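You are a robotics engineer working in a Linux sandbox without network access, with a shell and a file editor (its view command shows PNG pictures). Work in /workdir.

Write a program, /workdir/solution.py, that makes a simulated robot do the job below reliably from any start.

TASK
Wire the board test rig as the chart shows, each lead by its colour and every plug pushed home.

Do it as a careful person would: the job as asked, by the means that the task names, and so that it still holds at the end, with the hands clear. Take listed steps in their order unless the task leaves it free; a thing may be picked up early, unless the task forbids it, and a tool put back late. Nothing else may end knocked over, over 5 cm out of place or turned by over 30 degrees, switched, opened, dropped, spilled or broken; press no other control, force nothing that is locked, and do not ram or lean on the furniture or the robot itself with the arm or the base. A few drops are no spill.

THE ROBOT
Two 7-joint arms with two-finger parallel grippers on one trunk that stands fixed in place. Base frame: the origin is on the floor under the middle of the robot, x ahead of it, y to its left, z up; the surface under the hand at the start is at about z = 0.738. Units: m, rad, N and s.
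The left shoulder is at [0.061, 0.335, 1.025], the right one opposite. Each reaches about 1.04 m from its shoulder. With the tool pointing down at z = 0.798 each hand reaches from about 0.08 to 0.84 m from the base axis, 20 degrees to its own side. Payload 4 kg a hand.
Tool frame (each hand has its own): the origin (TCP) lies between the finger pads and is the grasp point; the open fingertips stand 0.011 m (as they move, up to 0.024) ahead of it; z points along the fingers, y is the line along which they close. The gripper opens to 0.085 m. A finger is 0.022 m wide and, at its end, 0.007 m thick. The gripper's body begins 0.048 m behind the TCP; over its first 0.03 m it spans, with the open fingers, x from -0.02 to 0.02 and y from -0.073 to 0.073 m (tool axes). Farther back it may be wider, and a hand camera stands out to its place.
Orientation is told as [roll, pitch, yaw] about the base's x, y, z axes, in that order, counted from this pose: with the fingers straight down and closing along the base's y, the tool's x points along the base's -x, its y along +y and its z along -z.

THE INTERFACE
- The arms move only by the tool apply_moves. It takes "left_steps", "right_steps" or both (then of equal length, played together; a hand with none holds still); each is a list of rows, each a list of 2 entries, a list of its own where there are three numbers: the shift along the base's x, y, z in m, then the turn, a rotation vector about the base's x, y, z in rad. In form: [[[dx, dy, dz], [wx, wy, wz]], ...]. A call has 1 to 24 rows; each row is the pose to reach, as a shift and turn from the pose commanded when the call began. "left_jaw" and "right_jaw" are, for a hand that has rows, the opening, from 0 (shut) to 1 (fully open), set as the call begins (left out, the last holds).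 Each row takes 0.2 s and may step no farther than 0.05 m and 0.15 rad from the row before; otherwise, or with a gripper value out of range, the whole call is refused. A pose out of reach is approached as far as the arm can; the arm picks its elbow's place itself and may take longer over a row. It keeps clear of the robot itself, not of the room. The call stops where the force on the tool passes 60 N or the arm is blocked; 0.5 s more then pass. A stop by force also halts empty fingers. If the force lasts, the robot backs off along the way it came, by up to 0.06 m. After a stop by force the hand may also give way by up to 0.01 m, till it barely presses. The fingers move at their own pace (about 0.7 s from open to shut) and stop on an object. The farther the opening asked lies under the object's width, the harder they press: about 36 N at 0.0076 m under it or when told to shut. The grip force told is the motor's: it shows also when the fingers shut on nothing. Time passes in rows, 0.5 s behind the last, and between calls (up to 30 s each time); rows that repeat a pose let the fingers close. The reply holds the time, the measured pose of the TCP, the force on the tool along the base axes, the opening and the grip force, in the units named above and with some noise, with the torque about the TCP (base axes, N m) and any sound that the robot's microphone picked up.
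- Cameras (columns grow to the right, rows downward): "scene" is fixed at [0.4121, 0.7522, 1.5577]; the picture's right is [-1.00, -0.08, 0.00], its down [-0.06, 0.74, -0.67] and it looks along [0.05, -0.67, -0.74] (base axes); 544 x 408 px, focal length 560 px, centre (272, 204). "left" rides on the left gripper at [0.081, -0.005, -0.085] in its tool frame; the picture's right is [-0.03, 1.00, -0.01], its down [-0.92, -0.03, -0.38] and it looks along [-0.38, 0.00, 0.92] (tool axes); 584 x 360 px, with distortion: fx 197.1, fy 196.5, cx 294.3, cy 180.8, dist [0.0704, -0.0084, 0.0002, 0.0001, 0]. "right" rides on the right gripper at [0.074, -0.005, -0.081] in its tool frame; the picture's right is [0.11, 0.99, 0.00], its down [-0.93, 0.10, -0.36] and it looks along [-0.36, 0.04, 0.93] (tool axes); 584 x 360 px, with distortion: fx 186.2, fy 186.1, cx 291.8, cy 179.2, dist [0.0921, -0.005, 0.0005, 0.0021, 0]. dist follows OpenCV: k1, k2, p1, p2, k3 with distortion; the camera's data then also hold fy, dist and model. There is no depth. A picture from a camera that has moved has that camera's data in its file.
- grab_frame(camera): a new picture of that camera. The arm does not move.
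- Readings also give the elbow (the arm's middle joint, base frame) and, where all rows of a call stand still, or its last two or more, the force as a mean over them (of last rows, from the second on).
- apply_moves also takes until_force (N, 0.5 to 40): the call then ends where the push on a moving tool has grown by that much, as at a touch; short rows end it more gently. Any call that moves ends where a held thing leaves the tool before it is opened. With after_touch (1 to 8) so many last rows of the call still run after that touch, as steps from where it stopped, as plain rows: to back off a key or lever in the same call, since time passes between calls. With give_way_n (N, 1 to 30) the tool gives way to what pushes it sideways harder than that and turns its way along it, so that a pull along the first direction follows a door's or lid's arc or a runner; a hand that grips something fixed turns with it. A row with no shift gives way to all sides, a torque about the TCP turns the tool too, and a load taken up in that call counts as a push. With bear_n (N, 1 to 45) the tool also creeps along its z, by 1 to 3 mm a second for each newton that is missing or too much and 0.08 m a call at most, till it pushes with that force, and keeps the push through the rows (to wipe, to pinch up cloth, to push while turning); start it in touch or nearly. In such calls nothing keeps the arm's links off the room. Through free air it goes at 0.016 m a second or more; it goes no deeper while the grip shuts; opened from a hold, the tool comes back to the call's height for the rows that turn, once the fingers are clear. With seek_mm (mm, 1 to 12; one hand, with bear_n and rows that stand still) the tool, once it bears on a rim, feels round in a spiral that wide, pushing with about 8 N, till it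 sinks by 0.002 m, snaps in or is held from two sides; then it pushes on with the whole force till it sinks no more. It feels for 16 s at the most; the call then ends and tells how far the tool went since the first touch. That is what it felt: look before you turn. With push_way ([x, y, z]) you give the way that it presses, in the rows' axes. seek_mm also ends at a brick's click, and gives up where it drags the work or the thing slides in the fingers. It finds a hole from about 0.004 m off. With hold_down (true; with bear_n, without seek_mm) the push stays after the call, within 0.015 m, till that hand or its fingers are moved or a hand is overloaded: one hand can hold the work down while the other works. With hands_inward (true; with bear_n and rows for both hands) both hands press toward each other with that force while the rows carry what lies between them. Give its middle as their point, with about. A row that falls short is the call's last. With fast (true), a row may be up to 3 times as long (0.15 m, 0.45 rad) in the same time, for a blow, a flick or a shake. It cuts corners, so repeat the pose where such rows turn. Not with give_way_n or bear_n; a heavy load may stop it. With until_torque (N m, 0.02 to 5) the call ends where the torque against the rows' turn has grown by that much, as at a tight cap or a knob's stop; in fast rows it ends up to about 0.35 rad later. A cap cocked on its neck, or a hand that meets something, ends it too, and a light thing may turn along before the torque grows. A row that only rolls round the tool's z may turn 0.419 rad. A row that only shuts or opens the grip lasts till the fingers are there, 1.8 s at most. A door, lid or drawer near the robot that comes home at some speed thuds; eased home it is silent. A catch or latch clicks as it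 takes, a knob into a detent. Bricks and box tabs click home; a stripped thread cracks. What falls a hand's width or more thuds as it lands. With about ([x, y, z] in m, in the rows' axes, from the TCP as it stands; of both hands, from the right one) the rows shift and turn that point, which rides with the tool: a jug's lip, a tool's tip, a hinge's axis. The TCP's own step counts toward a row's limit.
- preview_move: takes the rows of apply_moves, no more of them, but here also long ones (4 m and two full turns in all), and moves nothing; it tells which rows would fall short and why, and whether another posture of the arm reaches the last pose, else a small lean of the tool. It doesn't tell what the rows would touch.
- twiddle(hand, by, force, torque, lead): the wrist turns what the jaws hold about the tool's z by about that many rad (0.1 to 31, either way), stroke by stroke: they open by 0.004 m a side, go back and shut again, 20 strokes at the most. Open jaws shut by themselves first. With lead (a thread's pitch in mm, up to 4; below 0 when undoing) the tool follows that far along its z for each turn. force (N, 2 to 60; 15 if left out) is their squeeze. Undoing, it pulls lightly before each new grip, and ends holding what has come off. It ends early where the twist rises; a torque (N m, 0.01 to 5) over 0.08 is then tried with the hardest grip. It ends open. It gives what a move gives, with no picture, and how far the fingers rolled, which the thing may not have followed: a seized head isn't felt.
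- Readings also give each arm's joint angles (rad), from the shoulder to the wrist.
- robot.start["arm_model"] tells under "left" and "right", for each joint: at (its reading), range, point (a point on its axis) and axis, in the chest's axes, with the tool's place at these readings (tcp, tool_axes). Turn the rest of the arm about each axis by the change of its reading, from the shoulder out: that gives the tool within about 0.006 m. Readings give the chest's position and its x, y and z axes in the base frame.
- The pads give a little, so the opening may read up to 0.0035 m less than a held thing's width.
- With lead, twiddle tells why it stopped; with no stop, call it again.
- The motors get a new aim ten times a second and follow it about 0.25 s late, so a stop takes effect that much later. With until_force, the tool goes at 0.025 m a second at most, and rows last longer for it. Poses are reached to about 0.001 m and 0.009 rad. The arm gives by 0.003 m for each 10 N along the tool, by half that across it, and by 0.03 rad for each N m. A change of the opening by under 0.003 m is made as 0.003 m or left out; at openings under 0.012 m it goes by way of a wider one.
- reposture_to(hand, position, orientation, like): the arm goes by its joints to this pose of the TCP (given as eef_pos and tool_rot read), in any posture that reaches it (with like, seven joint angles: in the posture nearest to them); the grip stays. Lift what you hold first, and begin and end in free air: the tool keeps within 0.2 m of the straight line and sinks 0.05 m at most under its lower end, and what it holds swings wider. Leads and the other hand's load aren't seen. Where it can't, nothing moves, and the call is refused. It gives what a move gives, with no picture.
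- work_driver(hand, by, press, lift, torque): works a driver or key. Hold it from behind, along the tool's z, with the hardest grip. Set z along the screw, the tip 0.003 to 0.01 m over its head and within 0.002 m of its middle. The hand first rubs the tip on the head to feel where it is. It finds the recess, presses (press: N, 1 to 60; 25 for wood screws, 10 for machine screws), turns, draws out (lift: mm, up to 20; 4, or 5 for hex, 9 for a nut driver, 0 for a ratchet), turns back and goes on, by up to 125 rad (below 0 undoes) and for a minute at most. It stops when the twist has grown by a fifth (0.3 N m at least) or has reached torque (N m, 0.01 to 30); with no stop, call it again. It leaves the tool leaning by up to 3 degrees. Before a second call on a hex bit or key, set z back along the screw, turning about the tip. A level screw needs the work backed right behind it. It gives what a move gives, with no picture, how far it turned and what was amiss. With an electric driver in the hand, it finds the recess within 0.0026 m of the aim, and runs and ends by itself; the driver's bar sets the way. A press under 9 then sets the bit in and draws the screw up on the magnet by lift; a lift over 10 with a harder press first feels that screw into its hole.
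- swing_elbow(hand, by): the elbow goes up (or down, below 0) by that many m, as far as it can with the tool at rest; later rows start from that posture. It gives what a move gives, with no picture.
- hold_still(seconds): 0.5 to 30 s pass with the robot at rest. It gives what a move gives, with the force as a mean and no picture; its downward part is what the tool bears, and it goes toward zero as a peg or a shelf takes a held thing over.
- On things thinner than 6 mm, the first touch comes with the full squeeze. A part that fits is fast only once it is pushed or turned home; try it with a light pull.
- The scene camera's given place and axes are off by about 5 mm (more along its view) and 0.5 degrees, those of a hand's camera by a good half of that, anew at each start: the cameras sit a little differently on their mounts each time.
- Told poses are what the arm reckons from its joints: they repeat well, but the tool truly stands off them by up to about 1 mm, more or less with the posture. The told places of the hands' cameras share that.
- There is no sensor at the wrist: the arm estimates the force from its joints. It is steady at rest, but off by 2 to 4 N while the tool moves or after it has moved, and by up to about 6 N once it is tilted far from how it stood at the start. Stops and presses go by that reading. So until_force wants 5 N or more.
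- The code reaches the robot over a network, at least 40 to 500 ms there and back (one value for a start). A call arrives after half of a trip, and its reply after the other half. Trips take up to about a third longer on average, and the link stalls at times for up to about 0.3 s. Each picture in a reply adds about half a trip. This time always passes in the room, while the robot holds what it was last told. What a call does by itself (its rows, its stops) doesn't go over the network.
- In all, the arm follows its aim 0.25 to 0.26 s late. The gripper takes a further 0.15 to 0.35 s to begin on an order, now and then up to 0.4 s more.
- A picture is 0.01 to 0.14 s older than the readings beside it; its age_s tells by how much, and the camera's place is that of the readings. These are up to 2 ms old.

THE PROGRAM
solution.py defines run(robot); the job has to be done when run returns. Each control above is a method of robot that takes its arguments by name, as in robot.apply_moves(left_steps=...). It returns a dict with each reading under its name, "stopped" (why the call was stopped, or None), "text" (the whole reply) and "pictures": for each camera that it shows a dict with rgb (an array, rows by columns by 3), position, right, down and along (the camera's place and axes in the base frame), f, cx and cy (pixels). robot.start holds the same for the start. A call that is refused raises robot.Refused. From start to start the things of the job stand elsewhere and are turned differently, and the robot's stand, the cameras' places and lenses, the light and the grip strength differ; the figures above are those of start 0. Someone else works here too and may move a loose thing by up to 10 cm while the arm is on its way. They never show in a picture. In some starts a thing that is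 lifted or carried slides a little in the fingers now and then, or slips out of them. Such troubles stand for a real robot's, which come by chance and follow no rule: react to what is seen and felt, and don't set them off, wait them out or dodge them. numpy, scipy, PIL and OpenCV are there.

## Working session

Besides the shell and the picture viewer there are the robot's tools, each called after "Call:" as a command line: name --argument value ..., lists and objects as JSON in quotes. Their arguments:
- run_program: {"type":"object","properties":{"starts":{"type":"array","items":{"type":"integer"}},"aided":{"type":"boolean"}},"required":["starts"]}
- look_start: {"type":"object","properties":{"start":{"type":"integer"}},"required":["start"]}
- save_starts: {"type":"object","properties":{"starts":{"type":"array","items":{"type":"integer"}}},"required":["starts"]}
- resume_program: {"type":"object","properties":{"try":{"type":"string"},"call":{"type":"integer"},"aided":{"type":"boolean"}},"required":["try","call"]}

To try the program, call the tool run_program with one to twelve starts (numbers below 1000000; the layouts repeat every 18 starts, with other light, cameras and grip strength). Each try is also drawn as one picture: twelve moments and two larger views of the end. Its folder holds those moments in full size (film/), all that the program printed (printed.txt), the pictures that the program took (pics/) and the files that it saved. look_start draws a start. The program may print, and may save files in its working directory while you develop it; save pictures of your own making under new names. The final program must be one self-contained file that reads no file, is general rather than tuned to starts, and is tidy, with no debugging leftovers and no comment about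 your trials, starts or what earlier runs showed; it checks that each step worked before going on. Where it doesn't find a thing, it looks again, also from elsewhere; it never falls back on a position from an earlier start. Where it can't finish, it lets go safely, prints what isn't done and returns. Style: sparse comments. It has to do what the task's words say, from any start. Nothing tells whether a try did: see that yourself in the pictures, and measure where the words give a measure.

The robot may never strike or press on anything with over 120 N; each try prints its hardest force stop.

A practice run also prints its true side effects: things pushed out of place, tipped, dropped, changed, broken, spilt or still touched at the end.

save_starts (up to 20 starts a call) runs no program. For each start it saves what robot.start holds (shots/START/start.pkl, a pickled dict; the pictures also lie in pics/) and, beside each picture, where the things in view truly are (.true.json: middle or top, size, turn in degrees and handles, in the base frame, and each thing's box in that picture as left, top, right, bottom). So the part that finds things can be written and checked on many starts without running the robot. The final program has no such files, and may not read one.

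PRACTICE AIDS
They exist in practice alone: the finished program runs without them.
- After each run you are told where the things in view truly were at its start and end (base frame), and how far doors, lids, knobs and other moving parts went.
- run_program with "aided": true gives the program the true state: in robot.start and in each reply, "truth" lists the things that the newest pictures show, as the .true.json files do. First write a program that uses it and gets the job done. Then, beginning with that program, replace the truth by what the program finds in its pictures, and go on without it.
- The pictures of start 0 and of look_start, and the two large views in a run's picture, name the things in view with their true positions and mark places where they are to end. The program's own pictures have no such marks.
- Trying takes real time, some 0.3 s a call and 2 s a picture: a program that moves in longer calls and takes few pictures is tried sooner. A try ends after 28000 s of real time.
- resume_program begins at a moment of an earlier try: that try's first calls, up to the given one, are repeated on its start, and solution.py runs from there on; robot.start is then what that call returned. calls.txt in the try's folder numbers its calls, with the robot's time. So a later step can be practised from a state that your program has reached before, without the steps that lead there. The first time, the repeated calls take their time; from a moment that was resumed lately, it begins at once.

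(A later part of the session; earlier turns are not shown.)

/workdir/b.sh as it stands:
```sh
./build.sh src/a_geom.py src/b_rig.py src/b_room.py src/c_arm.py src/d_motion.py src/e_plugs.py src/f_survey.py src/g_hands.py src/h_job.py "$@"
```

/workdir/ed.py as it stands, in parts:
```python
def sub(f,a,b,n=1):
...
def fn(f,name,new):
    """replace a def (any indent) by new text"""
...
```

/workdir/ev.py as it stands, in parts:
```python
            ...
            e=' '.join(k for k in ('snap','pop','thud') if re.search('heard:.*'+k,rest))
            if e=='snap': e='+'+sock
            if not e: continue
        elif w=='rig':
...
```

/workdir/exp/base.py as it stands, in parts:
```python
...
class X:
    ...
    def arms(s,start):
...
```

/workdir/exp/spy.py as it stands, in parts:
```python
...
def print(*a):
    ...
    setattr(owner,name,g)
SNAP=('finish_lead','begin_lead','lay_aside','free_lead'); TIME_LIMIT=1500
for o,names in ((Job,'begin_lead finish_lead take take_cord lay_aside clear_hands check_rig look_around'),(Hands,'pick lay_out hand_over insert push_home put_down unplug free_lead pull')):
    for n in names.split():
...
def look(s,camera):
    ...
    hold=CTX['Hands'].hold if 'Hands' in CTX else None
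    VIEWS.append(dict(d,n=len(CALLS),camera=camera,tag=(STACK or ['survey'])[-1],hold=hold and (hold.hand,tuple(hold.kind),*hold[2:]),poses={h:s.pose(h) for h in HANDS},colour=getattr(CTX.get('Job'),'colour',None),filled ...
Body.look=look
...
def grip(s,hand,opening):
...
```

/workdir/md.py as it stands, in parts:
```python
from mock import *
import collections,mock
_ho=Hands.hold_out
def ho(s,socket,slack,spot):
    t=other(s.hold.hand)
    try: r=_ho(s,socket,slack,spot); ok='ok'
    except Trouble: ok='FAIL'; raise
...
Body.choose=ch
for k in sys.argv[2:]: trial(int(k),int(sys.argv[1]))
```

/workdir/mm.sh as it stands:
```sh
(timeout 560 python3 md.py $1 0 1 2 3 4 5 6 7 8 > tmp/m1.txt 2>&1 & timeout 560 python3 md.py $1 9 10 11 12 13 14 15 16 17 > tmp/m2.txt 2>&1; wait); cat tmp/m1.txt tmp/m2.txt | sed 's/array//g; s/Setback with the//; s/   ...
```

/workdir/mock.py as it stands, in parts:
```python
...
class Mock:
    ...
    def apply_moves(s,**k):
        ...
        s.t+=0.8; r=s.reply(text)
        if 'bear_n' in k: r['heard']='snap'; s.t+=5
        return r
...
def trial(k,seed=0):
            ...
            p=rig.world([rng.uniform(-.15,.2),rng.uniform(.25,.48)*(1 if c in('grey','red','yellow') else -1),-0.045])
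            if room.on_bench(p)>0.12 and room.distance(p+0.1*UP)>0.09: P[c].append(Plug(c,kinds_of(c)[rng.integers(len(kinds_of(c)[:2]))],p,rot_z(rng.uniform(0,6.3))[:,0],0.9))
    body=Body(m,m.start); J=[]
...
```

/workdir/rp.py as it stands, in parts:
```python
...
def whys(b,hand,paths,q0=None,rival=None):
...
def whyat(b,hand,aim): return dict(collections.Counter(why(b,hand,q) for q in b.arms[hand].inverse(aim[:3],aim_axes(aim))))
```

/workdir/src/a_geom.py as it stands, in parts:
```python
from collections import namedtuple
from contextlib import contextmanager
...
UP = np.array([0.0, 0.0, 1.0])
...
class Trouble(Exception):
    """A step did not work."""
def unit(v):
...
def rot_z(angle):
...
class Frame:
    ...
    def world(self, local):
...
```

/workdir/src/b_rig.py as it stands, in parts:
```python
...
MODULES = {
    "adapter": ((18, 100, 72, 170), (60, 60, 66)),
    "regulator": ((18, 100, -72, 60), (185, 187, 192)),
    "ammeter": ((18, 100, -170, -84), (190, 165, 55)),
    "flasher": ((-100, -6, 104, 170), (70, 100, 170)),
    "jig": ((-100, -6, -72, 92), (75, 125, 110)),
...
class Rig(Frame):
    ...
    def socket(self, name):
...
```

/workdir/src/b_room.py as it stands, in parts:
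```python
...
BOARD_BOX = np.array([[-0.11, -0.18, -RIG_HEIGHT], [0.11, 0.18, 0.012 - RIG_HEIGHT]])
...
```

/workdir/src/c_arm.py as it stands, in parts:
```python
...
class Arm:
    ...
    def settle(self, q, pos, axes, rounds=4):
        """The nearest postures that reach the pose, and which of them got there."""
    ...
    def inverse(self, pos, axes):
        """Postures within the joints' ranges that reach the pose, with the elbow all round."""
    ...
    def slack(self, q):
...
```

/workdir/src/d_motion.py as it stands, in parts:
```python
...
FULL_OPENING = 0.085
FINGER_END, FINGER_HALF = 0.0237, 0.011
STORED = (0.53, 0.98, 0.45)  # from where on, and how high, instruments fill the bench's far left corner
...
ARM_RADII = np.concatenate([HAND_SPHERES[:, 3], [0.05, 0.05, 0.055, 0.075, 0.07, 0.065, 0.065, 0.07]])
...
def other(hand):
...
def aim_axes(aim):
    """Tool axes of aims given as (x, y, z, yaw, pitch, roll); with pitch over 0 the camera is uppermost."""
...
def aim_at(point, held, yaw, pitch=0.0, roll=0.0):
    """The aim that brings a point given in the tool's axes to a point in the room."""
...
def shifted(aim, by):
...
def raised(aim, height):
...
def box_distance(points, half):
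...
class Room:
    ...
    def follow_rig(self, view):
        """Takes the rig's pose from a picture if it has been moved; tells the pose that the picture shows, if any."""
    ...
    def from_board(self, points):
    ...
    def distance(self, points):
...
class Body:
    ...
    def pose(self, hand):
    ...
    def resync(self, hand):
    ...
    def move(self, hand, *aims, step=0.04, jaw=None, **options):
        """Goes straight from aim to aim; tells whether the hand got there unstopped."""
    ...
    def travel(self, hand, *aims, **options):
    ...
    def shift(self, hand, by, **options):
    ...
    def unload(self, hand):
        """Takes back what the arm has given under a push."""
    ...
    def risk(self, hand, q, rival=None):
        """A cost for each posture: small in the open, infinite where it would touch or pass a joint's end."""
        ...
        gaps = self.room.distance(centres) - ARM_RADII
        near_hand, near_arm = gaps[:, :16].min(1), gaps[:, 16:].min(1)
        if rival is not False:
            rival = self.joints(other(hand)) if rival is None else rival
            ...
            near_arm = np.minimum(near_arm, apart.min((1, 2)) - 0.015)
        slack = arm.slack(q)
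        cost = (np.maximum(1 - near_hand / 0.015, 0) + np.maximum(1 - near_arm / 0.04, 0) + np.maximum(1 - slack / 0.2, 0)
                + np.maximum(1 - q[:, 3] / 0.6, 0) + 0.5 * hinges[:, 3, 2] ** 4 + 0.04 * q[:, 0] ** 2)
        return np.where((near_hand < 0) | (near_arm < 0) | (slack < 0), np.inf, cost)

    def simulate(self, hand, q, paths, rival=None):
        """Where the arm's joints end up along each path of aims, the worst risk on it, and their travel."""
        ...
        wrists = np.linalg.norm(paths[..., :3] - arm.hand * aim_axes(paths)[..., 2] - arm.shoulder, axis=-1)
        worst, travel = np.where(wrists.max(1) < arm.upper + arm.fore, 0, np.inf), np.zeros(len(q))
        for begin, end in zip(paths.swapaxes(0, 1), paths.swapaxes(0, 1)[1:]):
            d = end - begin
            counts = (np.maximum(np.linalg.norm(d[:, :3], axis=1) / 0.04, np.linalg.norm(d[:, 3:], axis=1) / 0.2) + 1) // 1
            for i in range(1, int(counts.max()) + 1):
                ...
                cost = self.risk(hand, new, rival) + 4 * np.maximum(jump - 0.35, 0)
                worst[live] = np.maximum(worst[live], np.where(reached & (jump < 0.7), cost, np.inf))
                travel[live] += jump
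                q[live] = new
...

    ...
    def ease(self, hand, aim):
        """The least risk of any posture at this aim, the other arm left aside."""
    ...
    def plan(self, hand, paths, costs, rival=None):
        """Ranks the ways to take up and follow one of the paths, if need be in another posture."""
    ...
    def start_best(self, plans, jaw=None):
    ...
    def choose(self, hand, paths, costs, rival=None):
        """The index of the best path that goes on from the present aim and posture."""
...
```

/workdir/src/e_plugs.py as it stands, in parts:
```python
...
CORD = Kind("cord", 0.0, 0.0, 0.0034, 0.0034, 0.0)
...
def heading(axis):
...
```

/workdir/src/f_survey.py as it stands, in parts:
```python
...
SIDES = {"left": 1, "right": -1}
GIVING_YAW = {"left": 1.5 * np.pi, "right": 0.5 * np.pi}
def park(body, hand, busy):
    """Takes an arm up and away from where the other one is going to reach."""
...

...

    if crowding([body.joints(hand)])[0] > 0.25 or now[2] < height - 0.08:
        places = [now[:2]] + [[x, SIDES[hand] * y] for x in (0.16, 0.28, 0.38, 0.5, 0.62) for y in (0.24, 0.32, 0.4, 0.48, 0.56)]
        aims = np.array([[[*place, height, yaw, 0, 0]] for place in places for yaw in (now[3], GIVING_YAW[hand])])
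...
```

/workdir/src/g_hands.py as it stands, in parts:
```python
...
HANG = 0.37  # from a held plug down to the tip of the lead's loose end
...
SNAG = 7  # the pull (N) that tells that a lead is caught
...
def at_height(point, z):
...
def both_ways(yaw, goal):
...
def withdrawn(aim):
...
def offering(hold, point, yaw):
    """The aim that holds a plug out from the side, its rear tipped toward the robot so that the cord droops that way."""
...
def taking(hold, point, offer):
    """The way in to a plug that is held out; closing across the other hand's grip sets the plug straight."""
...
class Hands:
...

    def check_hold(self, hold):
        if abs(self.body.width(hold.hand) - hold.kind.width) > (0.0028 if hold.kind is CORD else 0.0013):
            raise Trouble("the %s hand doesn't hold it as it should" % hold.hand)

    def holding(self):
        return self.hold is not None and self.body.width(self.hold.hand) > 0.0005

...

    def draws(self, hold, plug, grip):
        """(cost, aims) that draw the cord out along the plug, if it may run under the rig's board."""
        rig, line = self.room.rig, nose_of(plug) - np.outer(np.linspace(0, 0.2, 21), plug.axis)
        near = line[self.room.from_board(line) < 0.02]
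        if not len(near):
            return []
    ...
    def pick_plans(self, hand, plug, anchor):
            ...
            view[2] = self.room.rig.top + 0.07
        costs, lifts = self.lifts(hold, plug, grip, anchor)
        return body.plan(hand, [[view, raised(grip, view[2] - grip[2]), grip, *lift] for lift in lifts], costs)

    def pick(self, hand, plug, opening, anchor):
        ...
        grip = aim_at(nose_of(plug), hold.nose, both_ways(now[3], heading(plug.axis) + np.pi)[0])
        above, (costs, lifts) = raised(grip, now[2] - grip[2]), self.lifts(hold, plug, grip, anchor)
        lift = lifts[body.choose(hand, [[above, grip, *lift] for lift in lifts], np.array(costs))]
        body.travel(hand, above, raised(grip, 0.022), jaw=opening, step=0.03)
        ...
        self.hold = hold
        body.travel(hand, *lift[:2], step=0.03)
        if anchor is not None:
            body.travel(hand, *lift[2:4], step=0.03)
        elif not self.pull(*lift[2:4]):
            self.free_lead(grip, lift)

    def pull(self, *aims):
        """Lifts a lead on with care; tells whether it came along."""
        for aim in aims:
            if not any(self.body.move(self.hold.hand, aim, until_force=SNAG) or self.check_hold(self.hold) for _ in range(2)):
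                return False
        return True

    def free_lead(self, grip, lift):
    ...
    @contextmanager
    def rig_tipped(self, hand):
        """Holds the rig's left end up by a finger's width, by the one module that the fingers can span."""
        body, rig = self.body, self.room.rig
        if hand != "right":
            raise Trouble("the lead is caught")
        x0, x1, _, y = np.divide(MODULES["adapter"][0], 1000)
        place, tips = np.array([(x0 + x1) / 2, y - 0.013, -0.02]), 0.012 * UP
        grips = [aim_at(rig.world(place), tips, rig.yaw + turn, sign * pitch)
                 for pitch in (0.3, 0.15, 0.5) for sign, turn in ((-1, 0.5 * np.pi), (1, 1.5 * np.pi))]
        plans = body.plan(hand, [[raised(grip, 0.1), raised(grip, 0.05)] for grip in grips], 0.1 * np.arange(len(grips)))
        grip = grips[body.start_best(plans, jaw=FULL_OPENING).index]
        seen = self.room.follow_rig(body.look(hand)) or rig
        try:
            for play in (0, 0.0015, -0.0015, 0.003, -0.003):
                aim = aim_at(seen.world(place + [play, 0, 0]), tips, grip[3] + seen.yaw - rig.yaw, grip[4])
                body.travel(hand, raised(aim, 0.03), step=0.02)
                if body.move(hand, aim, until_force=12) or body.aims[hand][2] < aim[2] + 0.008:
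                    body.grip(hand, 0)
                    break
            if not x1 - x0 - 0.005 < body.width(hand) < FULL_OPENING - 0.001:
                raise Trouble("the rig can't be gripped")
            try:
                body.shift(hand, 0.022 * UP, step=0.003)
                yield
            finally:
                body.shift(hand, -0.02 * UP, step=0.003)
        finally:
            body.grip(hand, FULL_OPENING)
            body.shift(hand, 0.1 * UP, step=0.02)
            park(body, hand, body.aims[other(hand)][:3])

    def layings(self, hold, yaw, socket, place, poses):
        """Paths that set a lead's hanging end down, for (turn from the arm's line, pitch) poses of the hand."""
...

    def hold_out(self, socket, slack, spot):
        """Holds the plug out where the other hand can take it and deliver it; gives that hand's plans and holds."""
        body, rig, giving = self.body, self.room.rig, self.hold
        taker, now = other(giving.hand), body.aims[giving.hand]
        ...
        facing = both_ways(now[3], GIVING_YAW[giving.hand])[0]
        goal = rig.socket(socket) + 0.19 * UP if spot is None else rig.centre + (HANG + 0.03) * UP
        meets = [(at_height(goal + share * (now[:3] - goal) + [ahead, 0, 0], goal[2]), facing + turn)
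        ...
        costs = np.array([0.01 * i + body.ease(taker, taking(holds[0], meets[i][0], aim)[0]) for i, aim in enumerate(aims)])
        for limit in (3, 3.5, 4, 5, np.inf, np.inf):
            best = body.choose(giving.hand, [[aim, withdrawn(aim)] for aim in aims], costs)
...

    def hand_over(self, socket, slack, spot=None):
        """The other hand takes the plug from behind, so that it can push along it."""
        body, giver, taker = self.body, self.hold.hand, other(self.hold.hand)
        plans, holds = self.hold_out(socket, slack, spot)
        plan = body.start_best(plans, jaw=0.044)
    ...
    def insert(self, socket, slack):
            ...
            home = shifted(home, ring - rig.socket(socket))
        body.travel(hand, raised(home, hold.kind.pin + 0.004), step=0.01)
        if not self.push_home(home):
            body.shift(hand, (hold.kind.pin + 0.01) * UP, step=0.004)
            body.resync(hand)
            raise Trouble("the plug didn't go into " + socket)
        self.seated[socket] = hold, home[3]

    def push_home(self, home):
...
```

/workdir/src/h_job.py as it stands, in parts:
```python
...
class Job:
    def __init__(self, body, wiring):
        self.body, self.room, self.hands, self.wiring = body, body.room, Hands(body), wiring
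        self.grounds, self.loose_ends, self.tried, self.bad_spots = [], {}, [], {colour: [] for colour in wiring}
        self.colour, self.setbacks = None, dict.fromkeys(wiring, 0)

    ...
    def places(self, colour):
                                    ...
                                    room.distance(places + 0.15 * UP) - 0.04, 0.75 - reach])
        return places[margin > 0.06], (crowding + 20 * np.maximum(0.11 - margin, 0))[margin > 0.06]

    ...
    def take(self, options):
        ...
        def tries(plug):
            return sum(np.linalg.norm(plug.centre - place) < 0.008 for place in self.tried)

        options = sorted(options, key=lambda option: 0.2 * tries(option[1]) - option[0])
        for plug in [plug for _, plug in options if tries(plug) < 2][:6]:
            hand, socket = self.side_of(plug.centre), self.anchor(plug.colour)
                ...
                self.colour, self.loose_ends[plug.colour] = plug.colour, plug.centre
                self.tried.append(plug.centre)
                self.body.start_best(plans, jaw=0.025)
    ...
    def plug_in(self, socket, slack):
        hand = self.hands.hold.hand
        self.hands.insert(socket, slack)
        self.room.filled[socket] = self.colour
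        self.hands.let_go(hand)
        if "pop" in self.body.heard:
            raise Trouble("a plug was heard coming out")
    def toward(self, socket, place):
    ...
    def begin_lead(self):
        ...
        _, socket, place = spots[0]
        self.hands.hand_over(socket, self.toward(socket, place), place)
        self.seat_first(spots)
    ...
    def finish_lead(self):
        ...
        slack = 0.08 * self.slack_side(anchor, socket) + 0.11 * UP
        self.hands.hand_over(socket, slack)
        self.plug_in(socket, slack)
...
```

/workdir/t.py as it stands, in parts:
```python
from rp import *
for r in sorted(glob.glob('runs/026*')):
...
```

View /workdir/tmp/a.png

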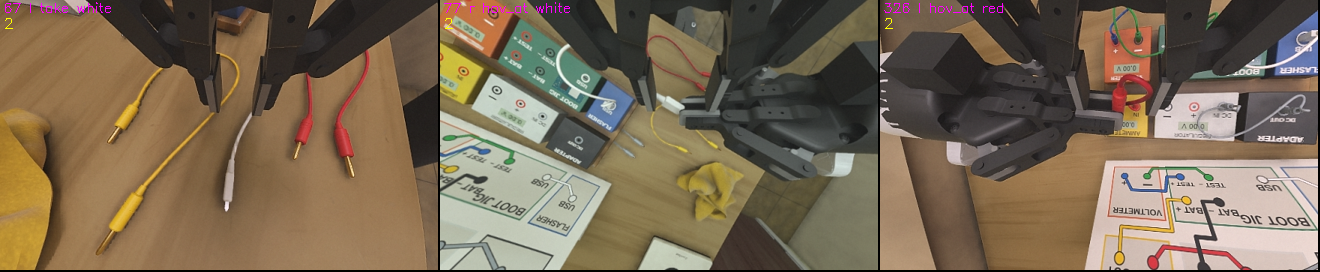

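```bash
cd /workdir && cp -r src old/src_w7a && cat > tmp/e.py <<'E'
from ed import *
sub('d','''        near_hand, near_arm = gaps[:, :16].min(1), gaps[:, 16:].min(1)
''','''        near_hand, near_room = gaps[:, :16].min(1), gaps[:, 16:].min(1)
        near_arm = (box_distance(centres[:, :16] - arm.shoulder, [0, 0, 0.15]) - ARM_RADII[:16]).min(1) - 0.09
''')
sub('d','''        cost = (np.maximum(1 - near_hand / 0.015, 0) + np.maximum(1 - near_arm / 0.04, 0) + np.maximum(1 - slack / 0.2, 0)
                + np.maximum(1 - q[:, 3] / 0.6, 0) + 0.5 * hinges[:, 3, 2] ** 4 + 0.04 * q[:, 0] ** 2)
        return np.where((near_hand < 0) | (near_arm < 0) | (slack < 0), np.inf, cost)
''','''        # With the upper arm upright, the elbow may swing to any side.
        margins = np.array([near_hand / 0.015, near_room / 0.06, near_arm / 0.04, arm.slack(q) / 0.2, q[:, 3] / 0.6, np.abs(q[:, 1]) / 0.25])
        cost = [1, 1.5, 1, 1, 1, 3 if hand == "right" else 0.5] @ np.maximum(1 - margins, 0)
        return np.where(margins.min(0) < 0, np.inf, cost + 0.5 * hinges[:, 3, 2] ** 4 + 0.04 * q[:, 0] ** 2)
''')
sub('d','''        slack = arm.slack(q)
''','')
sub('d','''        for begin, end in zip(paths.swapaxes''','''        grace = 2 * (np.isinf(self.risk(hand, q, rival)) | (q[:, 3] < 0.25))  # steps to get out of a tight spot
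        for begin, end in zip(paths.swapaxes''')
sub('d','''np.where(wrists.max(1) <''','''np.where(wrists[:, -1] <''')
sub('d','''            counts = (np.maximum(np.linalg.norm(d[:, :3], axis=1) / 0.04, np.linalg.norm(d[:, 3:], axis=1) / 0.2) + 1) // 1''','''            counts = np.ceil(np.maximum(np.linalg.norm(d[:, :3], axis=1) / 0.04, np.linalg.norm(d[:, 3:], axis=1) / 0.2))''')
sub('d','''                worst[live] = np.maximum(worst[live], np.where(reached & (jump < 0.7), cost, np.inf))
''','''                cost = np.where(reached & (jump < 0.7), cost, np.inf)
                worst[live] = np.maximum(worst[live], np.where(grace[live] > 0, np.minimum(cost, 3), cost))
                grace[live] -= 1
''')
sub('d','''np.where(wrists[:, -1] < arm.upper + arm.fore, 0, np.inf)''','''np.where(wrists.max(1) < arm.upper + arm.fore + 0.005, 0, np.inf)''')
sub('f',"(0.16, 0.28, 0.38, 0.5, 0.62)","(0.2, 0.28, 0.38, 0.5, 0.62)")

sub('g','''line[self.room.from_board(line) < 0.02]''','''line[self.room.from_board(line) < np.linspace(0.015, 0.05, 21)]''')
fn('g','lifts','''    def meets(self, giver, anchor):
        """(cost, place) for passing a plug on, best first: so high that its lead hangs free, or near the lead's other end."""
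        rig, found = self.room.rig, []
        handy = np.mean([arm.shoulder for arm in self.body.arms.values()], 0) + [0.46, 0, 0]
        for ahead, aside in product((0, -0.08, 0.08), (0, -0.05, 0.05, -0.1, 0.1, 0.15)):
            by = np.array([ahead, SIDES[giver] * aside, 0])
            place = rig.centre + by + (HANG + 0.03) * UP if anchor is None else anchor + by + [0.05, -0.05 * SIDES[giver], 0.19]
            found.append((2 * np.linalg.norm((place - handy)[:2]) + 40 * (anchor is not None) * by @ by, place))
        return sorted(found, key=lambda meet: meet[0])

    def lifts(self, hold, start, anchor=None, draws=()):
        """Costs and paths up, till the lead hangs free or toward its other end's socket, and on to the other hand."""
        rig, up, found = self.room.rig, raised(start, 0.06), []
        if anchor is None:
            aside = np.copysign(0.29, rig.local(start[:3])[1])
            tops = [rig.centre + self.room.bench.axes @ [x, aside, HANG] for x in (0.02, -0.06, -0.13)]
        else:
            tops = [at_height(anchor + share * (start[:3] - anchor), rig.top + 0.16) for share in (0.6, 0.3)]
        meet = self.meets(hold.hand, anchor)[0][1]
        for (i, top), yaw, pitch in product(enumerate(tops), both_ways(start[3], GIVING_YAW[hold.hand]), (0, -0.4, -0.8)):
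            high, offer = aim_at(top, hold.nose, yaw, pitch), offering(hold, meet, yaw)
            for cost, aims in [*draws, (2 * bool(draws), [up, (2 * up + high) / 3])]:
                found.append((cost + 0.05 * i, [raised(start, 0.03), *aims, high, offer, withdrawn(offer)]))
        return zip(*found)
''')
sub('g','''        costs, lifts = self.lifts(hold, plug, grip, anchor)
''','''        costs, lifts = self.lifts(hold, grip, anchor, self.draws(hold, plug, grip, anchor))
''')
sub('g','''        above, (costs, lifts) = raised(grip, now[2] - grip[2]), self.lifts(hold, plug, grip, anchor)
''','''        above = raised(grip, now[2] - grip[2])
        costs, lifts = self.lifts(hold, grip, anchor, self.draws(hold, plug, grip, anchor))
''')
sub('g','def draws(self, hold, plug, grip):','def draws(self, hold, plug, grip, anchor):')
sub('g','        if not len(near):','        if anchor is not None or not len(near):')
sub('g','''        body.travel(hand, *lift[:2], step=0.03)
        if anchor is not None:
            body.travel(hand, *lift[2:4], step=0.03)
        elif not self.pull(*lift[2:4]):
            self.free_lead(grip, lift)
''','''        if anchor is not None:
            body.travel(hand, *lift[:4], step=0.03)
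        elif not self.pull(*lift[:4]):
            self.free_lead(grip)
''')
fn('g','pull','''    def pull(self, *aims):
        """Lifts a lead on with care; tells whether it came along."""
        came = self.body.move(self.hold.hand, *aims, step=0.045, until_force=SNAG)
        self.check_hold(self.hold)
        return came
''')
fn('g','free_lead','''    def free_lead(self, grip):
        """Gets out a lead that is caught under the board, or else lays its plug back."""
        body, hold, rig, back = self.body, self.hold, self.room.rig, (raised(grip, 0.04), raised(grip, 0.001))
        local = rig.local(grip[:3])
        edge, outward = rig.world(np.clip(local, *BOARD_BOX)), rig.axes[:, 1] * np.sign(local[1])
        outs = [aim_at(edge + 0.35 * (np.cos(slope) * rot_z(turn) @ outward + np.sin(slope) * UP), hold.nose, grip[3], pitch)
                for slope, turn, pitch in product((0.6, 0.9), (0, -0.5, 0.5, -1, 1), (0.4, 0))]
        try:
            body.travel(hold.hand, *back, step=0.015)
            with self.rig_tipped(other(hold.hand)):
                out = outs[body.choose(hold.hand, [[back[0], out] for out in outs], 0.02 * np.arange(len(outs)))]
                came = self.pull(back[0], out)
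            costs, lifts = self.lifts(hold, out)
            if not (came and self.pull(*lifts[body.choose(hold.hand, lifts, np.array(costs))][:4])):
                raise Trouble("the lead is caught")
        except Trouble:
            if self.holding():
                body.move(hold.hand, *back, step=0.015)
            self.let_go(hold.hand)
            raise
''')
s=open('src/g_hands.py').read()
a=s.index('    def rig_tipped'); b=s.index('    def layings')
s=s[:a]+'''    def rig_tipped(self, hand):
        """Holds the rig's far end from this hand up by a finger's width, by the module there that the fingers can span."""
        body, rig, side = self.body, self.room.rig, -SIDES[hand]
        x0, x1 = np.divide(MODULES["adapter" if side > 0 else "ammeter"][0][:2], 1000)
        options = [(np.array([(x0 + x1) / 2, side * y, -0.018]), rig.yaw + np.pi + sign * side * np.pi / 2, sign * pitch)
                   for y, pitch in ((0.157, 0.3), (0.157, 0.45), (0.14, 0.45), (0.14, 0.6), (0.125, 0.65)) for sign in (-1, 1)]
        grips = [aim_at(rig.world(place), OPEN_TIPS, yaw, pitch) for place, yaw, pitch in options]
        plans = body.plan(hand, [[raised(grip, 0.07), raised(grip, 0.025)] for grip in grips], 0.1 * np.arange(len(grips)))
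        place, yaw, pitch = options[body.start_best(plans, jaw=FULL_OPENING).index]
        seen = self.room.follow_rig(body.look(hand)) or rig
        try:
            for play in (0, 0.0015, -0.0015, 0.003, -0.003):
                aim = aim_at(seen.world(place + [play, 0, 0]), OPEN_TIPS, yaw + seen.yaw - rig.yaw, pitch)
                body.travel(hand, raised(aim, 0.03), step=0.02)
                if body.move(hand, aim, until_force=12) or body.aims[hand][2] < aim[2] + 0.007:
                    body.grip(hand, 0)
                    break
            if not x1 - x0 - 0.005 < body.width(hand) < FULL_OPENING - 0.0003:
                raise Trouble("the rig can't be gripped")
            try:
                body.shift(hand, 0.022 * UP, step=0.003)
                yield
            finally:
                body.shift(hand, -0.02 * UP, step=0.003)
        finally:
            body.grip(hand, FULL_OPENING)
            body.shift(hand, 0.05 * UP, step=0.015)
            self.rise(hand)
            park(body, hand, body.aims[other(hand)][:3])

'''+s[b:]
open('src/g_hands.py','w').write(s)
sub('d',"FINGER_END, FINGER_HALF = 0.0237, 0.011","FINGER_END, FINGER_HALF, OPEN_TIPS = 0.0237, 0.011, 0.012 * UP")
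sub('g','def hold_out(self, socket, slack, spot):','def hold_out(self, socket, slack, spot, anchor):')
s=open('src/g_hands.py').read()
a=s.index('        goal = rig.socket(socket) + 0.19'); b=s.index('        for limit in (3,')
s=s[:a]+'''        meets = list(product(self.meets(giving.hand, anchor), (0, -0.5, 0.5)))
        aims = [offering(giving, place, facing + turn) for (_, place), turn in meets]
        costs = np.array([cost + 0.2 * abs(turn) + body.ease(taker, taking(holds[0], place, aim)[0])
                          for ((cost, place), turn), aim in zip(meets, aims)])
'''+s[b:]
open('src/g_hands.py','w').write(s)
sub('g','body, rig, giving = self.body, self.room.rig, self.hold','body, giving = self.body, self.hold')
sub('g','def hand_over(self, socket, slack, spot=None):','def hand_over(self, socket, slack, spot=None, anchor=None):')
sub('g','self.hold_out(socket, slack, spot)','self.hold_out(socket, slack, spot, anchor)')
sub('h','self.hands.hand_over(socket, slack)','self.hands.hand_over(socket, slack, anchor=self.room.rig.socket(anchor))')
sub('h','self.toward(socket, place), place)','self.toward(socket, place), spot=place)')
fn('g','check_hold','''    def check_hold(self, hold):
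        """A flat plug that lay askew may be held across its corners."""
        width, kind = self.body.width(hold.hand), hold.kind
        if not kind.width - (0.0028 if kind is CORD else 0.0013) < width < kind.width + (0.0026 if kind.width > kind.height else 0.0013):
            raise Trouble("the %s hand doesn't hold it as it should" % hold.hand)
''')
sub('g','''        body.travel(hand, raised(home, hold.kind.pin + 0.004), step=0.01)
        if not self.push_home(home):
            body.shift(hand, (hold.kind.pin + 0.01) * UP, step=0.004)
            body.resync(hand)
            raise Trouble("the plug didn't go into " + socket)
        self.seated[socket] = hold, home[3]
''','''        self.seated[socket], mouth = (hold, home[3]), raised(home, hold.kind.pin + 0.0005)
        for stir, seek, force in ((0, 4, 28), (0.016, 6, 34), (0.02, 7, 45)):
            body.travel(hand, raised(mouth, 0.005), step=0.01)
            if stir:  # the pin pushes aside any cord that lies in the way
                spiral = [shifted(mouth, min(turn / 6, 1) * stir * rot_z(turn)[:, 0]) for turn in np.linspace(0, 12.5, 20)]
                body.travel(hand, *spiral, raised(mouth, 0.002))
            if self.push_home(home, 0.003 if stir else 0.0013, seek, force):
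                return
            body.move(hand, raised(body.aims[hand], mouth[2] + 0.008 - body.aims[hand][2]), step=0.004)
            body.resync(hand)
        raise Trouble("the plug didn't go into " + socket)
''')
fn('g','push_home','''    def push_home(self, home, entered, seek, force):
        """Feels for the socket unless the pin has entered that far, and pushes; tells whether the plug snapped in."""
        body, hand, snaps = self.body, self.hold.hand, self.body.heard.count("snap")

        def bear(**options):
            body.move(hand, *[body.aims[hand]] * 4, push_way=[0, 0, -1], **options)
            depth = home[2] + self.hold.kind.pin - body.pose(hand)[0][2]
            body.unload(hand)
            return depth

        if bear(bear_n=8) < entered and bear(bear_n=10, seek_mm=seek) > 0.0013:
            # With its pin in the socket, a plug that has turned in the fingers is set upright again.
            across = rot_z(home[3])[:, 0]
            body.shift(hand, across * (across @ (home - body.aims[hand])[:3]), step=0.002)
        bear(bear_n=force, give_way_n=3)
        return body.heard.count("snap") > snaps
''')
fn('g','let_go','''    def rise(self, hand):
        """Goes up, and back where the arm would be too short."""
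        body, arm = self.body, self.body.arms[hand]
        aim = raised(body.aims[hand], max(self.room.rig.top + 0.15 - body.aims[hand][2], 0))
        span = aim[:3] - arm.hand * aim_axes(aim)[:, 2] - arm.shoulder
        excess = max(np.linalg.norm(span) + 0.025 - arm.upper - arm.fore, 0)
        body.move(hand, shifted(aim, -1.2 * excess * unit(at_height(span, 0))), step=0.025)
        body.resync(hand)

    def let_go(self, hand):
        self.hold = None
        self.body.grip(hand, self.body.width(hand) + 0.012)
        self.rise(hand)

    def leave_plug(self):
        """Draws the fingers off a seated plug, away from its cord, or another way where they catch."""
        body, hand, self.hold = self.body, self.hold.hand, None
        start, opening = body.aims[hand], body.width(hand) + 0.014
        body.grip(hand, opening)
        for way in ([-0.02, 0, 0], [0.015, 0, 0], [-0.01, 0.012, 0], [-0.01, -0.012, 0]):
            clear = shifted(start, rot_z(start[3]) @ way + 0.025 * UP)
            if body.move(hand, (clear + 3 * raised(start, 0.012)) / 4, clear, raised(clear, 0.045), until_force=6) or not body.state["stopped"]:
                break
            body.move(hand, raised(start, 0.012), step=0.01)
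        self.rise(hand)
''')
sub('h','''        hand = self.hands.hold.hand
        self.hands.insert(socket, slack)''','''        self.hands.insert(socket, slack)''')
sub('h','''        self.hands.let_go(hand)
        if "pop"''','''        self.hands.leave_plug()
        if "pop"''')
sub('h','if tries(plug) < 2][:6]','if tries(plug) <= self.setbacks[plug.colour] // 3][:6]')
sub('exp/spy.py',"unplug free_lead pull","unplug free_lead pull leave_plug")
sub('exp/spy.py',"filled=dict(s.room.filled) if s.room else {}","filled=dict(s.room.filled) if s.room else {},rig=s.room and (*s.room.rig.centre,s.room.rig.yaw)")
sub('md.py','def ho(s,socket,slack,spot):','def ho(s,socket,slack,spot,a):'); sub('md.py','_ho(s,socket,slack,spot)','_ho(s,socket,slack,spot,a)')
sub('mock.py',"if 'bear_n' in k: r['heard']='snap'; s.t+=5","if k.get('bear_n',0)>20: r['heard']='snap'; s.t+=5")
E
PYTHONPATH=. python3 tmp/e.py; time bash mm.sh 1
```

```text
0 931s r9; 1 1003s r23; 2 966s r19; 
 3 green its second plug had to be laid out anew ['finish_lead'] 
3 920s r6; 
 4 red its second plug had to be laid out anew ['finish_lead'] 
4 999s r16; 5 959s r15; 
 6 green no arm can get there ['finish_lead', 'take_plug', 'take', 'start_best'] 
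6 953s r12; 
 7 white no plug lies free ['begin_lead'] 
 7 green no plug lies free ['begin_lead'] 
 7 blue no plug lies free ['begin_lead'] 
 7 black no plug lies free ['begin_lead'] 
7 562s r11; 
 8 blue its second plug had to be laid out anew ['finish_lead'] 
 8 yellow its second plug had to be laid out anew ['finish_lead'] 
8 997s r20; 9 956s r11; 
 10 white no plug lies free ['begin_lead'] 
 10 green no plug lies free ['begin_lead'] 
 10 yellow its second plug had to be laid out anew ['finish_lead'] 
 10 blue no plug lies free ['begin_lead'] 
 10 black no plug lies free ['begin_lead'] 
10 556s r8; 11 977s r17; 12 983s r18; 
 13 white no plug lies free ['begin_lead'] 
 13 green no plug lies free ['begin_lead'] 
 13 yellow its second plug had to be laid out anew ['finish_lead'] 
 13 blue no plug lies free ['begin_lead'] 
 13 black no plug lies free ['begin_lead'] 
13 584s r9; 14 981s r27; 15 943s r12; 
 16 white no plug lies free ['begin_lead'] 
 16 green no plug lies free ['begin_lead'] 
16 765s r18; 17 1011s r25; 
real	4m51.427s
user	9m13.259s
sys	0m3.326s
```

```bash
cd /workdir && cat > tmp/e.py <<'E'
from ed import *
sub('md.py','from mock import *','from rp import *')
sub('md.py','for k in sys.argv[2:]:','''_pp=Hands.pick_plans
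def pp(s,hand,plug,anchor):
    b=s.body; keep=[]; _p=b.plan
    b.plan=lambda h,paths,costs:(keep.append(paths),_p(h,paths,costs))[1]
    r=_pp(s,hand,plug,anchor); del b.plan
    if not r:
        P=keep[0]; Q=b.arms[hand].inverse(P[0][0][:3],aim_axes(P[0][0])); C=collections.Counter(); Q=Q[np.isfinite(b.risk(hand,Q))] if len(Q) else Q
        for q in Q[::3]: C.update(whys(b,hand,P[:6],q))
        print('   nopick',plug.colour,plug.centre.round(2),round(np.degrees(heading(plug.axis))),whyat(b,hand,P[0][0]),C.most_common(6),b.aims[other(hand)].round(2))
    return r
Hands.pick_plans=pp
for k in sys.argv[2:]:''')
E
PYTHONPATH=. python3 tmp/e.py; (python3 md.py 1 7 3 4 > tmp/m1.txt 2>&1 & python3 md.py 1 16 8 > tmp/m2.txt 2>&1; wait); grep -h nopick tmp/m1.txt tmp/m2.txt | sed 's/  */ /g' | cut -c1-300
```

```text
 nopick white [ 0.47 -0.23 0.74] 150 {'room19': 24, None: 31} [((5, 'j5'), 21), ((7, 'room11'), 13), ((4, 'j6'), 9), ((5, 'j6'), 7), ((3, 'j6'), 6), ((4, 'j5'), 6)] [0.46 0.42 0.97 4.83 0.09 0. ]
 nopick white [ 0.47 -0.23 0.74] 150 {'room19': 24, None: 31} [((5, 'j5'), 21), ((7, 'room11'), 13), ((4, 'j6'), 9), ((5, 'j6'), 7), ((3, 'j6'), 6), ((4, 'j5'), 6)] [0.46 0.42 0.97 4.83 0.09 0. ]
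 nopick white [ 0.47 -0.23 0.74] 150 {'room19': 24, None: 31} [((5, 'j5'), 21), ((7, 'room11'), 13), ((4, 'j6'), 9), ((5, 'j6'), 7), ((3, 'j6'), 6), ((4, 'j5'), 6)] [0.46 0.42 0.97 4.83 0.09 0. ]
 nopick white [ 0.47 -0.23 0.74] 150 {'room19': 24, None: 31} [((5, 'j5'), 21), ((7, 'room11'), 13), ((4, 'j6'), 9), ((5, 'j6'), 7), ((3, 'j6'), 6), ((4, 'j5'), 6)] [0.46 0.42 0.97 4.83 0.09 0. ]
 nopick blue [ 0.41 -0.17 0.74] 47 {'room19': 20, None: 35} [((5, 'j6'), 19), ((5, 'j5'), 13), ((7, 'room11'), 8), ((4, 'j5'), 7), ((5, 'room19'), 6), ((4, 'j6'), 5)] [0.46 0.42 0.97 4.83 0.09 0. ]
 nopick blue [ 0.39 -0.32 0.74] -26 {'room19': 24, None: 31} [((0, 'room19'), 18), ((5, 'j6'), 11), ((7, 'room11'), 10), ((5, 'j5'), 8), ((4, 'j6'), 6), ((4, 'j5'), 6)] [0.46 0.42 0.97 4.83 0.09 0. ]
 nopick blue [ 0.41 -0.17 0.74] 47 {'room19': 20, None: 35} [((5, 'j6'), 19), ((5, 'j5'), 13), ((7, 'room11'), 8), ((4, 'j5'), 7), ((5, 'room19'), 6), ((4, 'j6'), 5)] [0.46 0.42 0.97 4.83 0.09 0. ]
 nopick blue [ 0.39 -0.32 0.74] -26 {'room19': 24, None: 31} [((0, 'room19'), 18), ((5, 'j6'), 11), ((7, 'room11'), 10), ((5, 'j5'), 8), ((4, 'j6'), 6), ((4, 'j5'), 6)] [0.46 0.42 0.97 4.83 0.09 0. ]
 nopick blue [ 0.41 -0.17 0.74] 47 {'room19': 20, None: 35} [((5, 'j6'), 19), ((5, 'j5'), 13), ((7, 'room11'), 8), ((4, 'j5'), 7), ((5, 'room19'), 6), ((4, 'j6'), 5)] [0.57 0.38 0.97 4.83 0.09 0. ]
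 nopick blue [ 0.39 -0.32 0.74] -26 {'room19': 24, None: 31} [((0, 'room19'), 18), ((5, 'j6'), 11), ((7, 'room11'), 10), ((5, 'j5'), 8), ((4, 'j6'), 6), ((4, 'j5'), 6)] [0.57 0.38 0.97 4.83 0.09 0. ]
 nopick blue [ 0.41 -0.17 0.74] 47 {'room19': 20, None: 35} [((5, 'j6'), 19), ((5, 'j5'), 13), ((7, 'room11'), 8), ((4, 'j5'), 7), ((5, 'room19'), 6), ((4, 'j6'), 5)] [0.57 0.38 0.97 4.83 0.09 0. ]
 nopick blue [ 0.39 -0.32 0.74] -26 {'room19': 24, None: 31} [((0, 'room19'), 18), ((5, 'j6'), 11), ((7, 'room11'), 10), ((5, 'j5'), 8), ((4, 'j6'), 6), ((4, 'j5'), 6)] [0.57 0.38 0.97 4.83 0.09 0. ]
 nopick green [ 0.58 -0.18 0.74] -65 {'room19': 16, None: 39} [((7, 'room11'), 30), ((5, 'j5'), 24), ((0, 'room19'), 18), ((6, 'j4'), 4), ((5, 'j4'), 2)] [0.57 0.38 0.97 4.83 0.09 0. ]
 nopick green [ 0.58 -0.18 0.74] -65 {'room19': 16, None: 39} [((7, 'room11'), 30), ((5, 'j5'), 24), ((0, 'room19'), 18), ((6, 'j4'), 4), ((5, 'j4'), 2)] [0.57 0.38 0.97 4.83 0.09 0. ]
 nopick blue [ 0.41 -0.17 0.74] 47 {'room19': 20, None: 35} [((5, 'j6'), 19), ((5, 'j5'), 13), ((7, 'room11'), 8), ((4, 'j5'), 7), ((5, 'room19'), 6), ((4, 'j6'), 5)] [0.39 0.36 0.97 4.83 0.09 0. ]
 nopick blue [ 0.39 -0.32 0.74] -26 {'room19': 24, None: 31} [((0, 'room19'), 18), ((5, 'j6'), 11), ((7, 'room11'), 10), ((5, 'j5'), 8), ((4, 'j6'), 6), ((4, 'j5'), 6)] [0.39 0.36 0.97 4.83 0.09 0. ]
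 nopick blue [ 0.41 -0.17 0.74] 47 {'room19': 20, None: 35} [((5, 'j6'), 19), ((5, 'j5'), 13), ((7, 'room11'), 8), ((4, 'j5'), 7), ((5, 'room19'), 6), ((4, 'j6'), 5)] [0.39 0.36 0.97 4.83 0.09 0. ]
 nopick blue [ 0.39 -0.32 0.74] -26 {'room19': 24, None: 31} [((0, 'room19'), 18), ((5, 'j6'), 11), ((7, 'room11'), 10), ((5, 'j5'), 8), ((4, 'j6'), 6), ((4, 'j5'), 6)] [0.39 0.36 0.97 4.83 0.09 0. ]
 nopick black [ 0.52 -0.15 0.74] 10 {'room19': 20, None: 35} [((5, 'j6'), 16), ((4, 'j6'), 12), ((7, 'room11'), 11), ((5, 'j5'), 7), ((4, 'j5'), 7), ((5, 'room19'), 5)] [0.39 0.36 0.97 4.83 0.09 0. ]
 nopick black [ 0.52 -0.19 0.74] -11 {'room19': 20, None: 35} [((7, 'room11'), 15), ((5, 'j6'), 14), ((4, 'j6'), 13), ((5, 'j5'), 7), ((3, 'room19'), 6), ((4, 'j5'), 5)] [0.39 0.36 0.97 4.83 0.09 0. ]
 nopick black [ 0.52 -0.15 0.74] 10 {'room19': 20, None: 35} [((5, 'j6'), 16), ((4, 'j6'), 12), ((7, 'room11'), 11), ((5, 'j5'), 7), ((4, 'j5'), 7), ((5, 'room19'), 5)] [0.47 0.49 0.97 4.83 0.09 0. ]
 nopick black [ 0.52 -0.19 0.74] -11 {'room19': 20, None: 35} [((7, 'room11'), 15), ((5, 'j6'), 14), ((4, 'j6'), 13), ((5, 'j5'), 7), ((3, 'room19'), 6), ((4, 'j5'), 5)] [0.47 0.49 0.97 4.83 0.09 0. ]
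 nopick black [ 0.52 -0.15 0.74] 10 {'room19': 20, None: 35} [((5, 'j6'), 16), ((4, 'j6'), 12), ((7, 'room11'), 11), ((5, 'j5'), 7), ((4, 'j5'), 7), ((5, 'room19'), 5)] [0.47 0.49 0.97 4.83 0.09 0. ]
 nopick black [ 0.52 -0.19 0.74] -11 {'room19': 20, None: 35} [((7, 'room11'), 15), ((5, 'j6'), 14), ((4, 'j6'), 13), ((5, 'j5'), 7), ((3, 'room19'), 6), ((4, 'j5'), 5)] [0.47 0.49 0.97 4.83 0.09 0. ]
 nopick white [ 0.9 -0.32 0.74] -177 {} [] [0.55 0.32 0.97 4.94 0.09 0. ]
 nopick white [ 0.9 -0.32 0.74] -177 {} [] [0.55 0.32 0.97 4.94 0.09 0. ]
 nopick white [ 0.9 -0.32 0.74] -177 {} [] [0.55 0.32 0.97 4.94 0.09 0. ]
 nopick white [ 0.9 -0.32 0.74] -177 {} [] [0.55 0.32 0.97 4.94 0.09 0. ]
 nopick green [ 0.75 -0.22 0.74] -163 {} [] [0.55 0.32 0.97 4.94 0.09 0. ]
 nopick green [ 0.75 -0.22 0.74] -163 {} [] [0.55 0.32 0.97 4.94 0.09 0. ]
 nopick white [ 0.9 -0.32 0.74] -177 {} [] [0.55 0.32 0.97 4.94 0.09 0. ]
 nopick white [ 0.9 -0.32 0.74] -177 {} [] [0.55 0.32 0.97 4.94 0.09 0. ]
 nopick green [ 0.75 -0.22 0.74] -163 {} [] [0.55 0.32 0.97 4.94 0.09 0. ]
 nopick green [ 0.75 -0.22 0.74] -163 {} [] [0.55 0.32 0.97 4.94 0.09 0. ]
 nopick white [ 0.9 -0.32 0.74] -177 {} [] [0.55 0.32 0.97 4.94 0.09 0. ]
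 nopick white [ 0.9 -0.32 0.74] -177 {} [] [0.55 0.32 0.97 4.94 0.09 0. ]
 nopick green [ 0.75 -0.22 0.74] -163 {} [] [0.55 0.32 0.97 4.94 0.09 0. ]
 nopick green [ 0.75 -0.22 0.74] -163 {} [] [0.55 0.32 0.97 4.94 0.09 0. ]
 nopick white [ 0.9 -0.32 0.74] -177 {} [] [0.55 0.32 0.97 4.94 0.09 0. ]
 nopick white [ 0.9 -0.32 0.74] -177 {} [] [0.55 0.32 0.97 4.94 0.09 0. ]
 nopick green [ 0.75 -0.22 0.74] -163 {} [] [0.55 0.32 0.97 4.94 0.09 0. ]
 nopick green [ 0.75 -0.22 0.74] -163 {} [] [0.55 0.32 0.97 4.94 0.09 0. ]
 nopick white [ 0.9 -0.32 0.74] -177 {} [] [0.55 0.32 0.97 4.94 0.09 0. ]
 nopick white [ 0.9 -0.32 0.74] -177 {} [] [0.55 0.32 0.97 4.94 0.09 0. ]
 nopick green [ 0.75 -0.22 0.74] -163 {} [] [0.55 0.32 0.97 4.94 0.09 0. ]
 nopick green [ 0.75 -0.22 0.74] -163 {} [] [0.55 0.32 0.97 4.94 0.09 0. ]
 nopick green [ 0.75 -0.22 0.74] -163 {} [] [0.66 0.3 0.97 4.94 0.09 0. ]
 nopick green [ 0.75 -0.22 0.74] -163 {} [] [0.66 0.3 0.97 4.94 0.09 0. ]
16 765s r18; nopick blue [ 0.46 -0.45 0.74] -85 {'room19': 20, None: 35} [((0, 'room19'), 18), ((5, 'j6'), 10), ((4, 'j6'), 6), ((1, 'j6'), 6), ((0, 'j6'), 6), ((4, 'j0'), 5)] [0.62 0.24 1.01 4.71 0. 0. ]
 nopick blue [ 0.46 -0.45 0.74] -92 {'room19': 20, None: 37} [((5, 'j5'), 14), ((5, 'j6'), 12), ((0, 'j6'), 12), ((0, 'j0'), 12), ((0, 'room19'), 6), ((6, 'j6'), 5)] [0.67 0.14 0.97 4.52 0.09 0. ]
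 nopick blue [ 0.46 -0.45 0.74] -81 {'room19': 20, None: 33} [((5, 'j6'), 10), ((4, 'room19'), 8), ((0, 'room19'), 6), ((4, 'j6'), 6), ((0, 'j6'), 6), ((5, 'j0'), 5)] [0.67 0.14 0.97 4.52 0.09 0. ]
 nopick yellow [ 0.67 -0.53 0.74] -96 {None: 43, 'room19': 8} [((0, 'room19'), 24), ((0, 'j0'), 24), ((5, 'j5'), 12), ((5, 'j6'), 11), ((4, 'j6'), 4), ((7, 'room19'), 4)] [0.5 0.48 1.01 4.71 0. 0. ]
 nopick yellow [ 0.67 -0.53 0.74] -106 {None: 51} [((0, 'room19'), 42), ((0, 'j0'), 18), ((5, 'j6'), 7), ((5, 'j5'), 5), ((4, 'j6'), 4), ((7, 'room11'), 4)] [0.7 0.15 0.97 2.95 0.09 0. ]
 nopick yellow [ 0.67 -0.53 0.74] -19 {'room19': 20, None: 35} [((0, 'j0'), 18), ((4, 'j6'), 11), ((5, 'j5'), 10), ((5, 'j6'), 9), ((5, 'room19'), 4), ((7, 'room11'), 3)] [0.7 0.15 0.97 2.95 0.09 0. ]
 nopick black [ 0.61 -0.34 0.74] 10 {'room19': 16, None: 39} [((1, 'room5'), 78)] [0.58 0.11 0.97 4.52 0.09 0. ]
```

```bash
cd /workdir && cat > tmp/e.py <<'E'
from ed import *
fn('d','simulate','''    def simulate_leg(self, hand, q, begin, end, grace, rival):
        """As simulate, for one straight move; its first steps of grace may be risky."""
        arm, d, worst, travel = self.arms[hand], end - begin, np.zeros(len(q)), np.zeros(len(q))
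        counts = np.ceil(np.maximum(np.linalg.norm(d[:, :3], axis=1) / 0.04, np.linalg.norm(d[:, 3:], axis=1) / 0.2))
        for i in range(1, int(counts.max(initial=0)) + 1):
            live = np.flatnonzero(np.isfinite(worst) & (counts >= i))
            if not len(live):
                break
            aims = begin[live] + d[live] * (i / counts[live, None])
            new, reached = arm.settle(q[live], aims[:, :3], aim_axes(aims))
            jump = np.abs(new - q[live]).max(1)
            cost = np.where(reached & (jump < 0.7), self.risk(hand, new, rival) + 4 * np.maximum(jump - 0.35, 0), np.inf)
            worst[live] = np.maximum(worst[live], np.where(grace[live] >= i, np.minimum(cost, 3), cost))
            travel[live] += jump
            q[live] = new
        return q, worst, travel

    def simulate(self, hand, q, paths, rival=None):
        """Where the arm's joints end up along each path of aims, the worst risk on it, and their travel."""
        arm, q = self.arms[hand], q.copy()
        wrists = np.linalg.norm(paths[..., :3] - arm.hand * aim_axes(paths)[..., 2] - arm.shoulder, axis=-1)
        worst, travel = np.where(wrists.max(1) < arm.upper + arm.fore + 0.005, 0, np.inf), np.zeros(len(q))
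        grace = 2 * (np.isinf(self.risk(hand, q, rival)) | (q[:, 3] < 0.25))
        for begin, end in zip(paths.swapaxes(0, 1), paths.swapaxes(0, 1)[1:]):
            live = np.flatnonzero(np.isfinite(worst))
            _, firsts, same = np.unique(np.hstack([q, end])[live], axis=0, return_index=True, return_inverse=True)
            some = live[firsts]
            ends, risks, travels = self.simulate_leg(hand, q[some], begin[some], end[some], (grace * (travel == 0))[some], rival)
            q[live], worst[live], travel[live] = ends[same], np.maximum(worst[live], risks[same]), travel[live] + travels[same]
        return q, worst, travel
''')
sub('g','''        handy = np.mean([arm.shoulder for arm in self.body.arms.values()], 0) + [0.46, 0, 0]
''','''        handy = np.array([self.body.arms[giver].shoulder[0] + 0.47, rig.centre[1], 0])
''')
sub('g','''        meet = self.meets(hold.hand, anchor)[0][1]
''','''        meet = self.meets(hold.hand, anchor)[0][1]
        meets = list(product((meet, meet - [0, 0.05 * SIDES[hold.hand], 0]), (0, -0.5, 0.5)))
''')
sub('g','''            high, offer = aim_at(top, hold.nose, yaw, pitch), offering(hold, meet, yaw)
            for cost, aims in [*draws, (2 * bool(draws), [up, (2 * up + high) / 3])]:
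''','''            high, offers = aim_at(top, hold.nose, yaw, pitch), [offering(hold, place, yaw + turn) for place, turn in meets]
            for (cost, aims), offer in product([*draws, (2 * bool(draws), [up, (2 * up + high) / 3])], offers):
''')
sub('h','''        return places[margin > 0.06], (crowding + 20 * np.maximum(0.11 - margin, 0))[margin > 0.06]''','''        costs = crowding + 20 * np.maximum(0.11 - margin, 0) + 10 * np.maximum(0.26 - room.bench.local(places)[:, 1], 0)
        return places[margin > 0.06], costs[margin > 0.06]''')
sub('mock.py',"and room.distance(p+0.1*UP)>0.09:","and room.distance(p+0.1*UP)>0.09 and p[0]<0.72:")
sub('md.py','P[:6],q','P[::max(1,len(P)//7)],q')
E
PYTHONPATH=. python3 tmp/e.py; sed -i 's/| cut -c1-330 | head -40/| awk "!s[\\$0]++" | cut -c1-250 | head -24/' mm.sh; time bash mm.sh 1
```

```text
0 937s r7; 1 999s r18; 2 951s r11; 
 3 blue its second plug had to be laid out anew ['finish_lead'] 
3 928s r13; 
 4 red its second plug had to be laid out anew ['finish_lead'] 
4 982s r10; 5 976s r17; 
 6 green no arm can get there ['finish_lead', 'take_plug', 'take', 'start_best'] 
 nopick red [0.3 0.35 0.74] 139 {None: 55} [((0, 'j3'), 80), ((1, 'j3'), 72)] [ 0.61 -0.18 0.97 1.61 0.09 0. ]
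6 928s r7; 7 1000s r22; nopick black [ 0.61 -0.34 0.74] 10 {'room19': 16, None: 39} [((1, 'room5'), 104)] [0.67 0.14 0.97 4.52 0.09 0. ]
8 967s r17; 
 9 yellow its second plug had to be laid out anew ['finish_lead'] 
9 1013s r23; 
 10 blue its second plug had to be laid out anew ['finish_lead'] 
 nopick black [ 0.57 -0.13 0.74] 16 {'room19': 18, None: 35} [((1, 'room5'), 96)] [0.61 0.32 0.97 4.83 0.09 0. ]
10 975s r22; 11 989s r16; 12 962s r13; 13 963s r11; 14 972s r21; 15 935s r6; 16 935s r12; 17 972s r15; 
real	4m5.836s
user	8m0.348s
sys	0m4.758s
```

```bash
cd /workdir && cat > tmp/e.py <<'E'
from ed import *
sub('h','for place in self.tried)','for place in self.tried[plug.colour])')
sub('h','self.tried.append(plug.centre)','self.tried[plug.colour].append(plug.centre)')
sub('h','''        self.grounds, self.loose_ends, self.tried, self.bad_spots = [], {}, [], {colour: [] for colour in wiring}
''','''        self.grounds, self.loose_ends, self.tried, self.bad_spots = [], {}, defaultdict(list), defaultdict(list)
''')
sub('a','from collections import namedtuple','from collections import defaultdict, namedtuple')
sub('exp/spy.py','TIME_LIMIT=1500','TIME_LIMIT=1800')
sub('ev.py',"            if e=='snap': e='+'+sock\n","            if e=='snap': e='+'+sock if len(sys.argv)>2 else ''\n            for a,b in (('leant','LEANT'),('blocked','BLOCKED'),('out of reach','reach')):\n                if a in rest: e+=b+'@'+w[2:-2]\n            if 'leave_plug' in w and 'stopped' in rest: e+='caught'\n")
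E
PYTHONPATH=. python3 tmp/e.py; bash b.sh exp/spy.py
```

```text
(no output)
```

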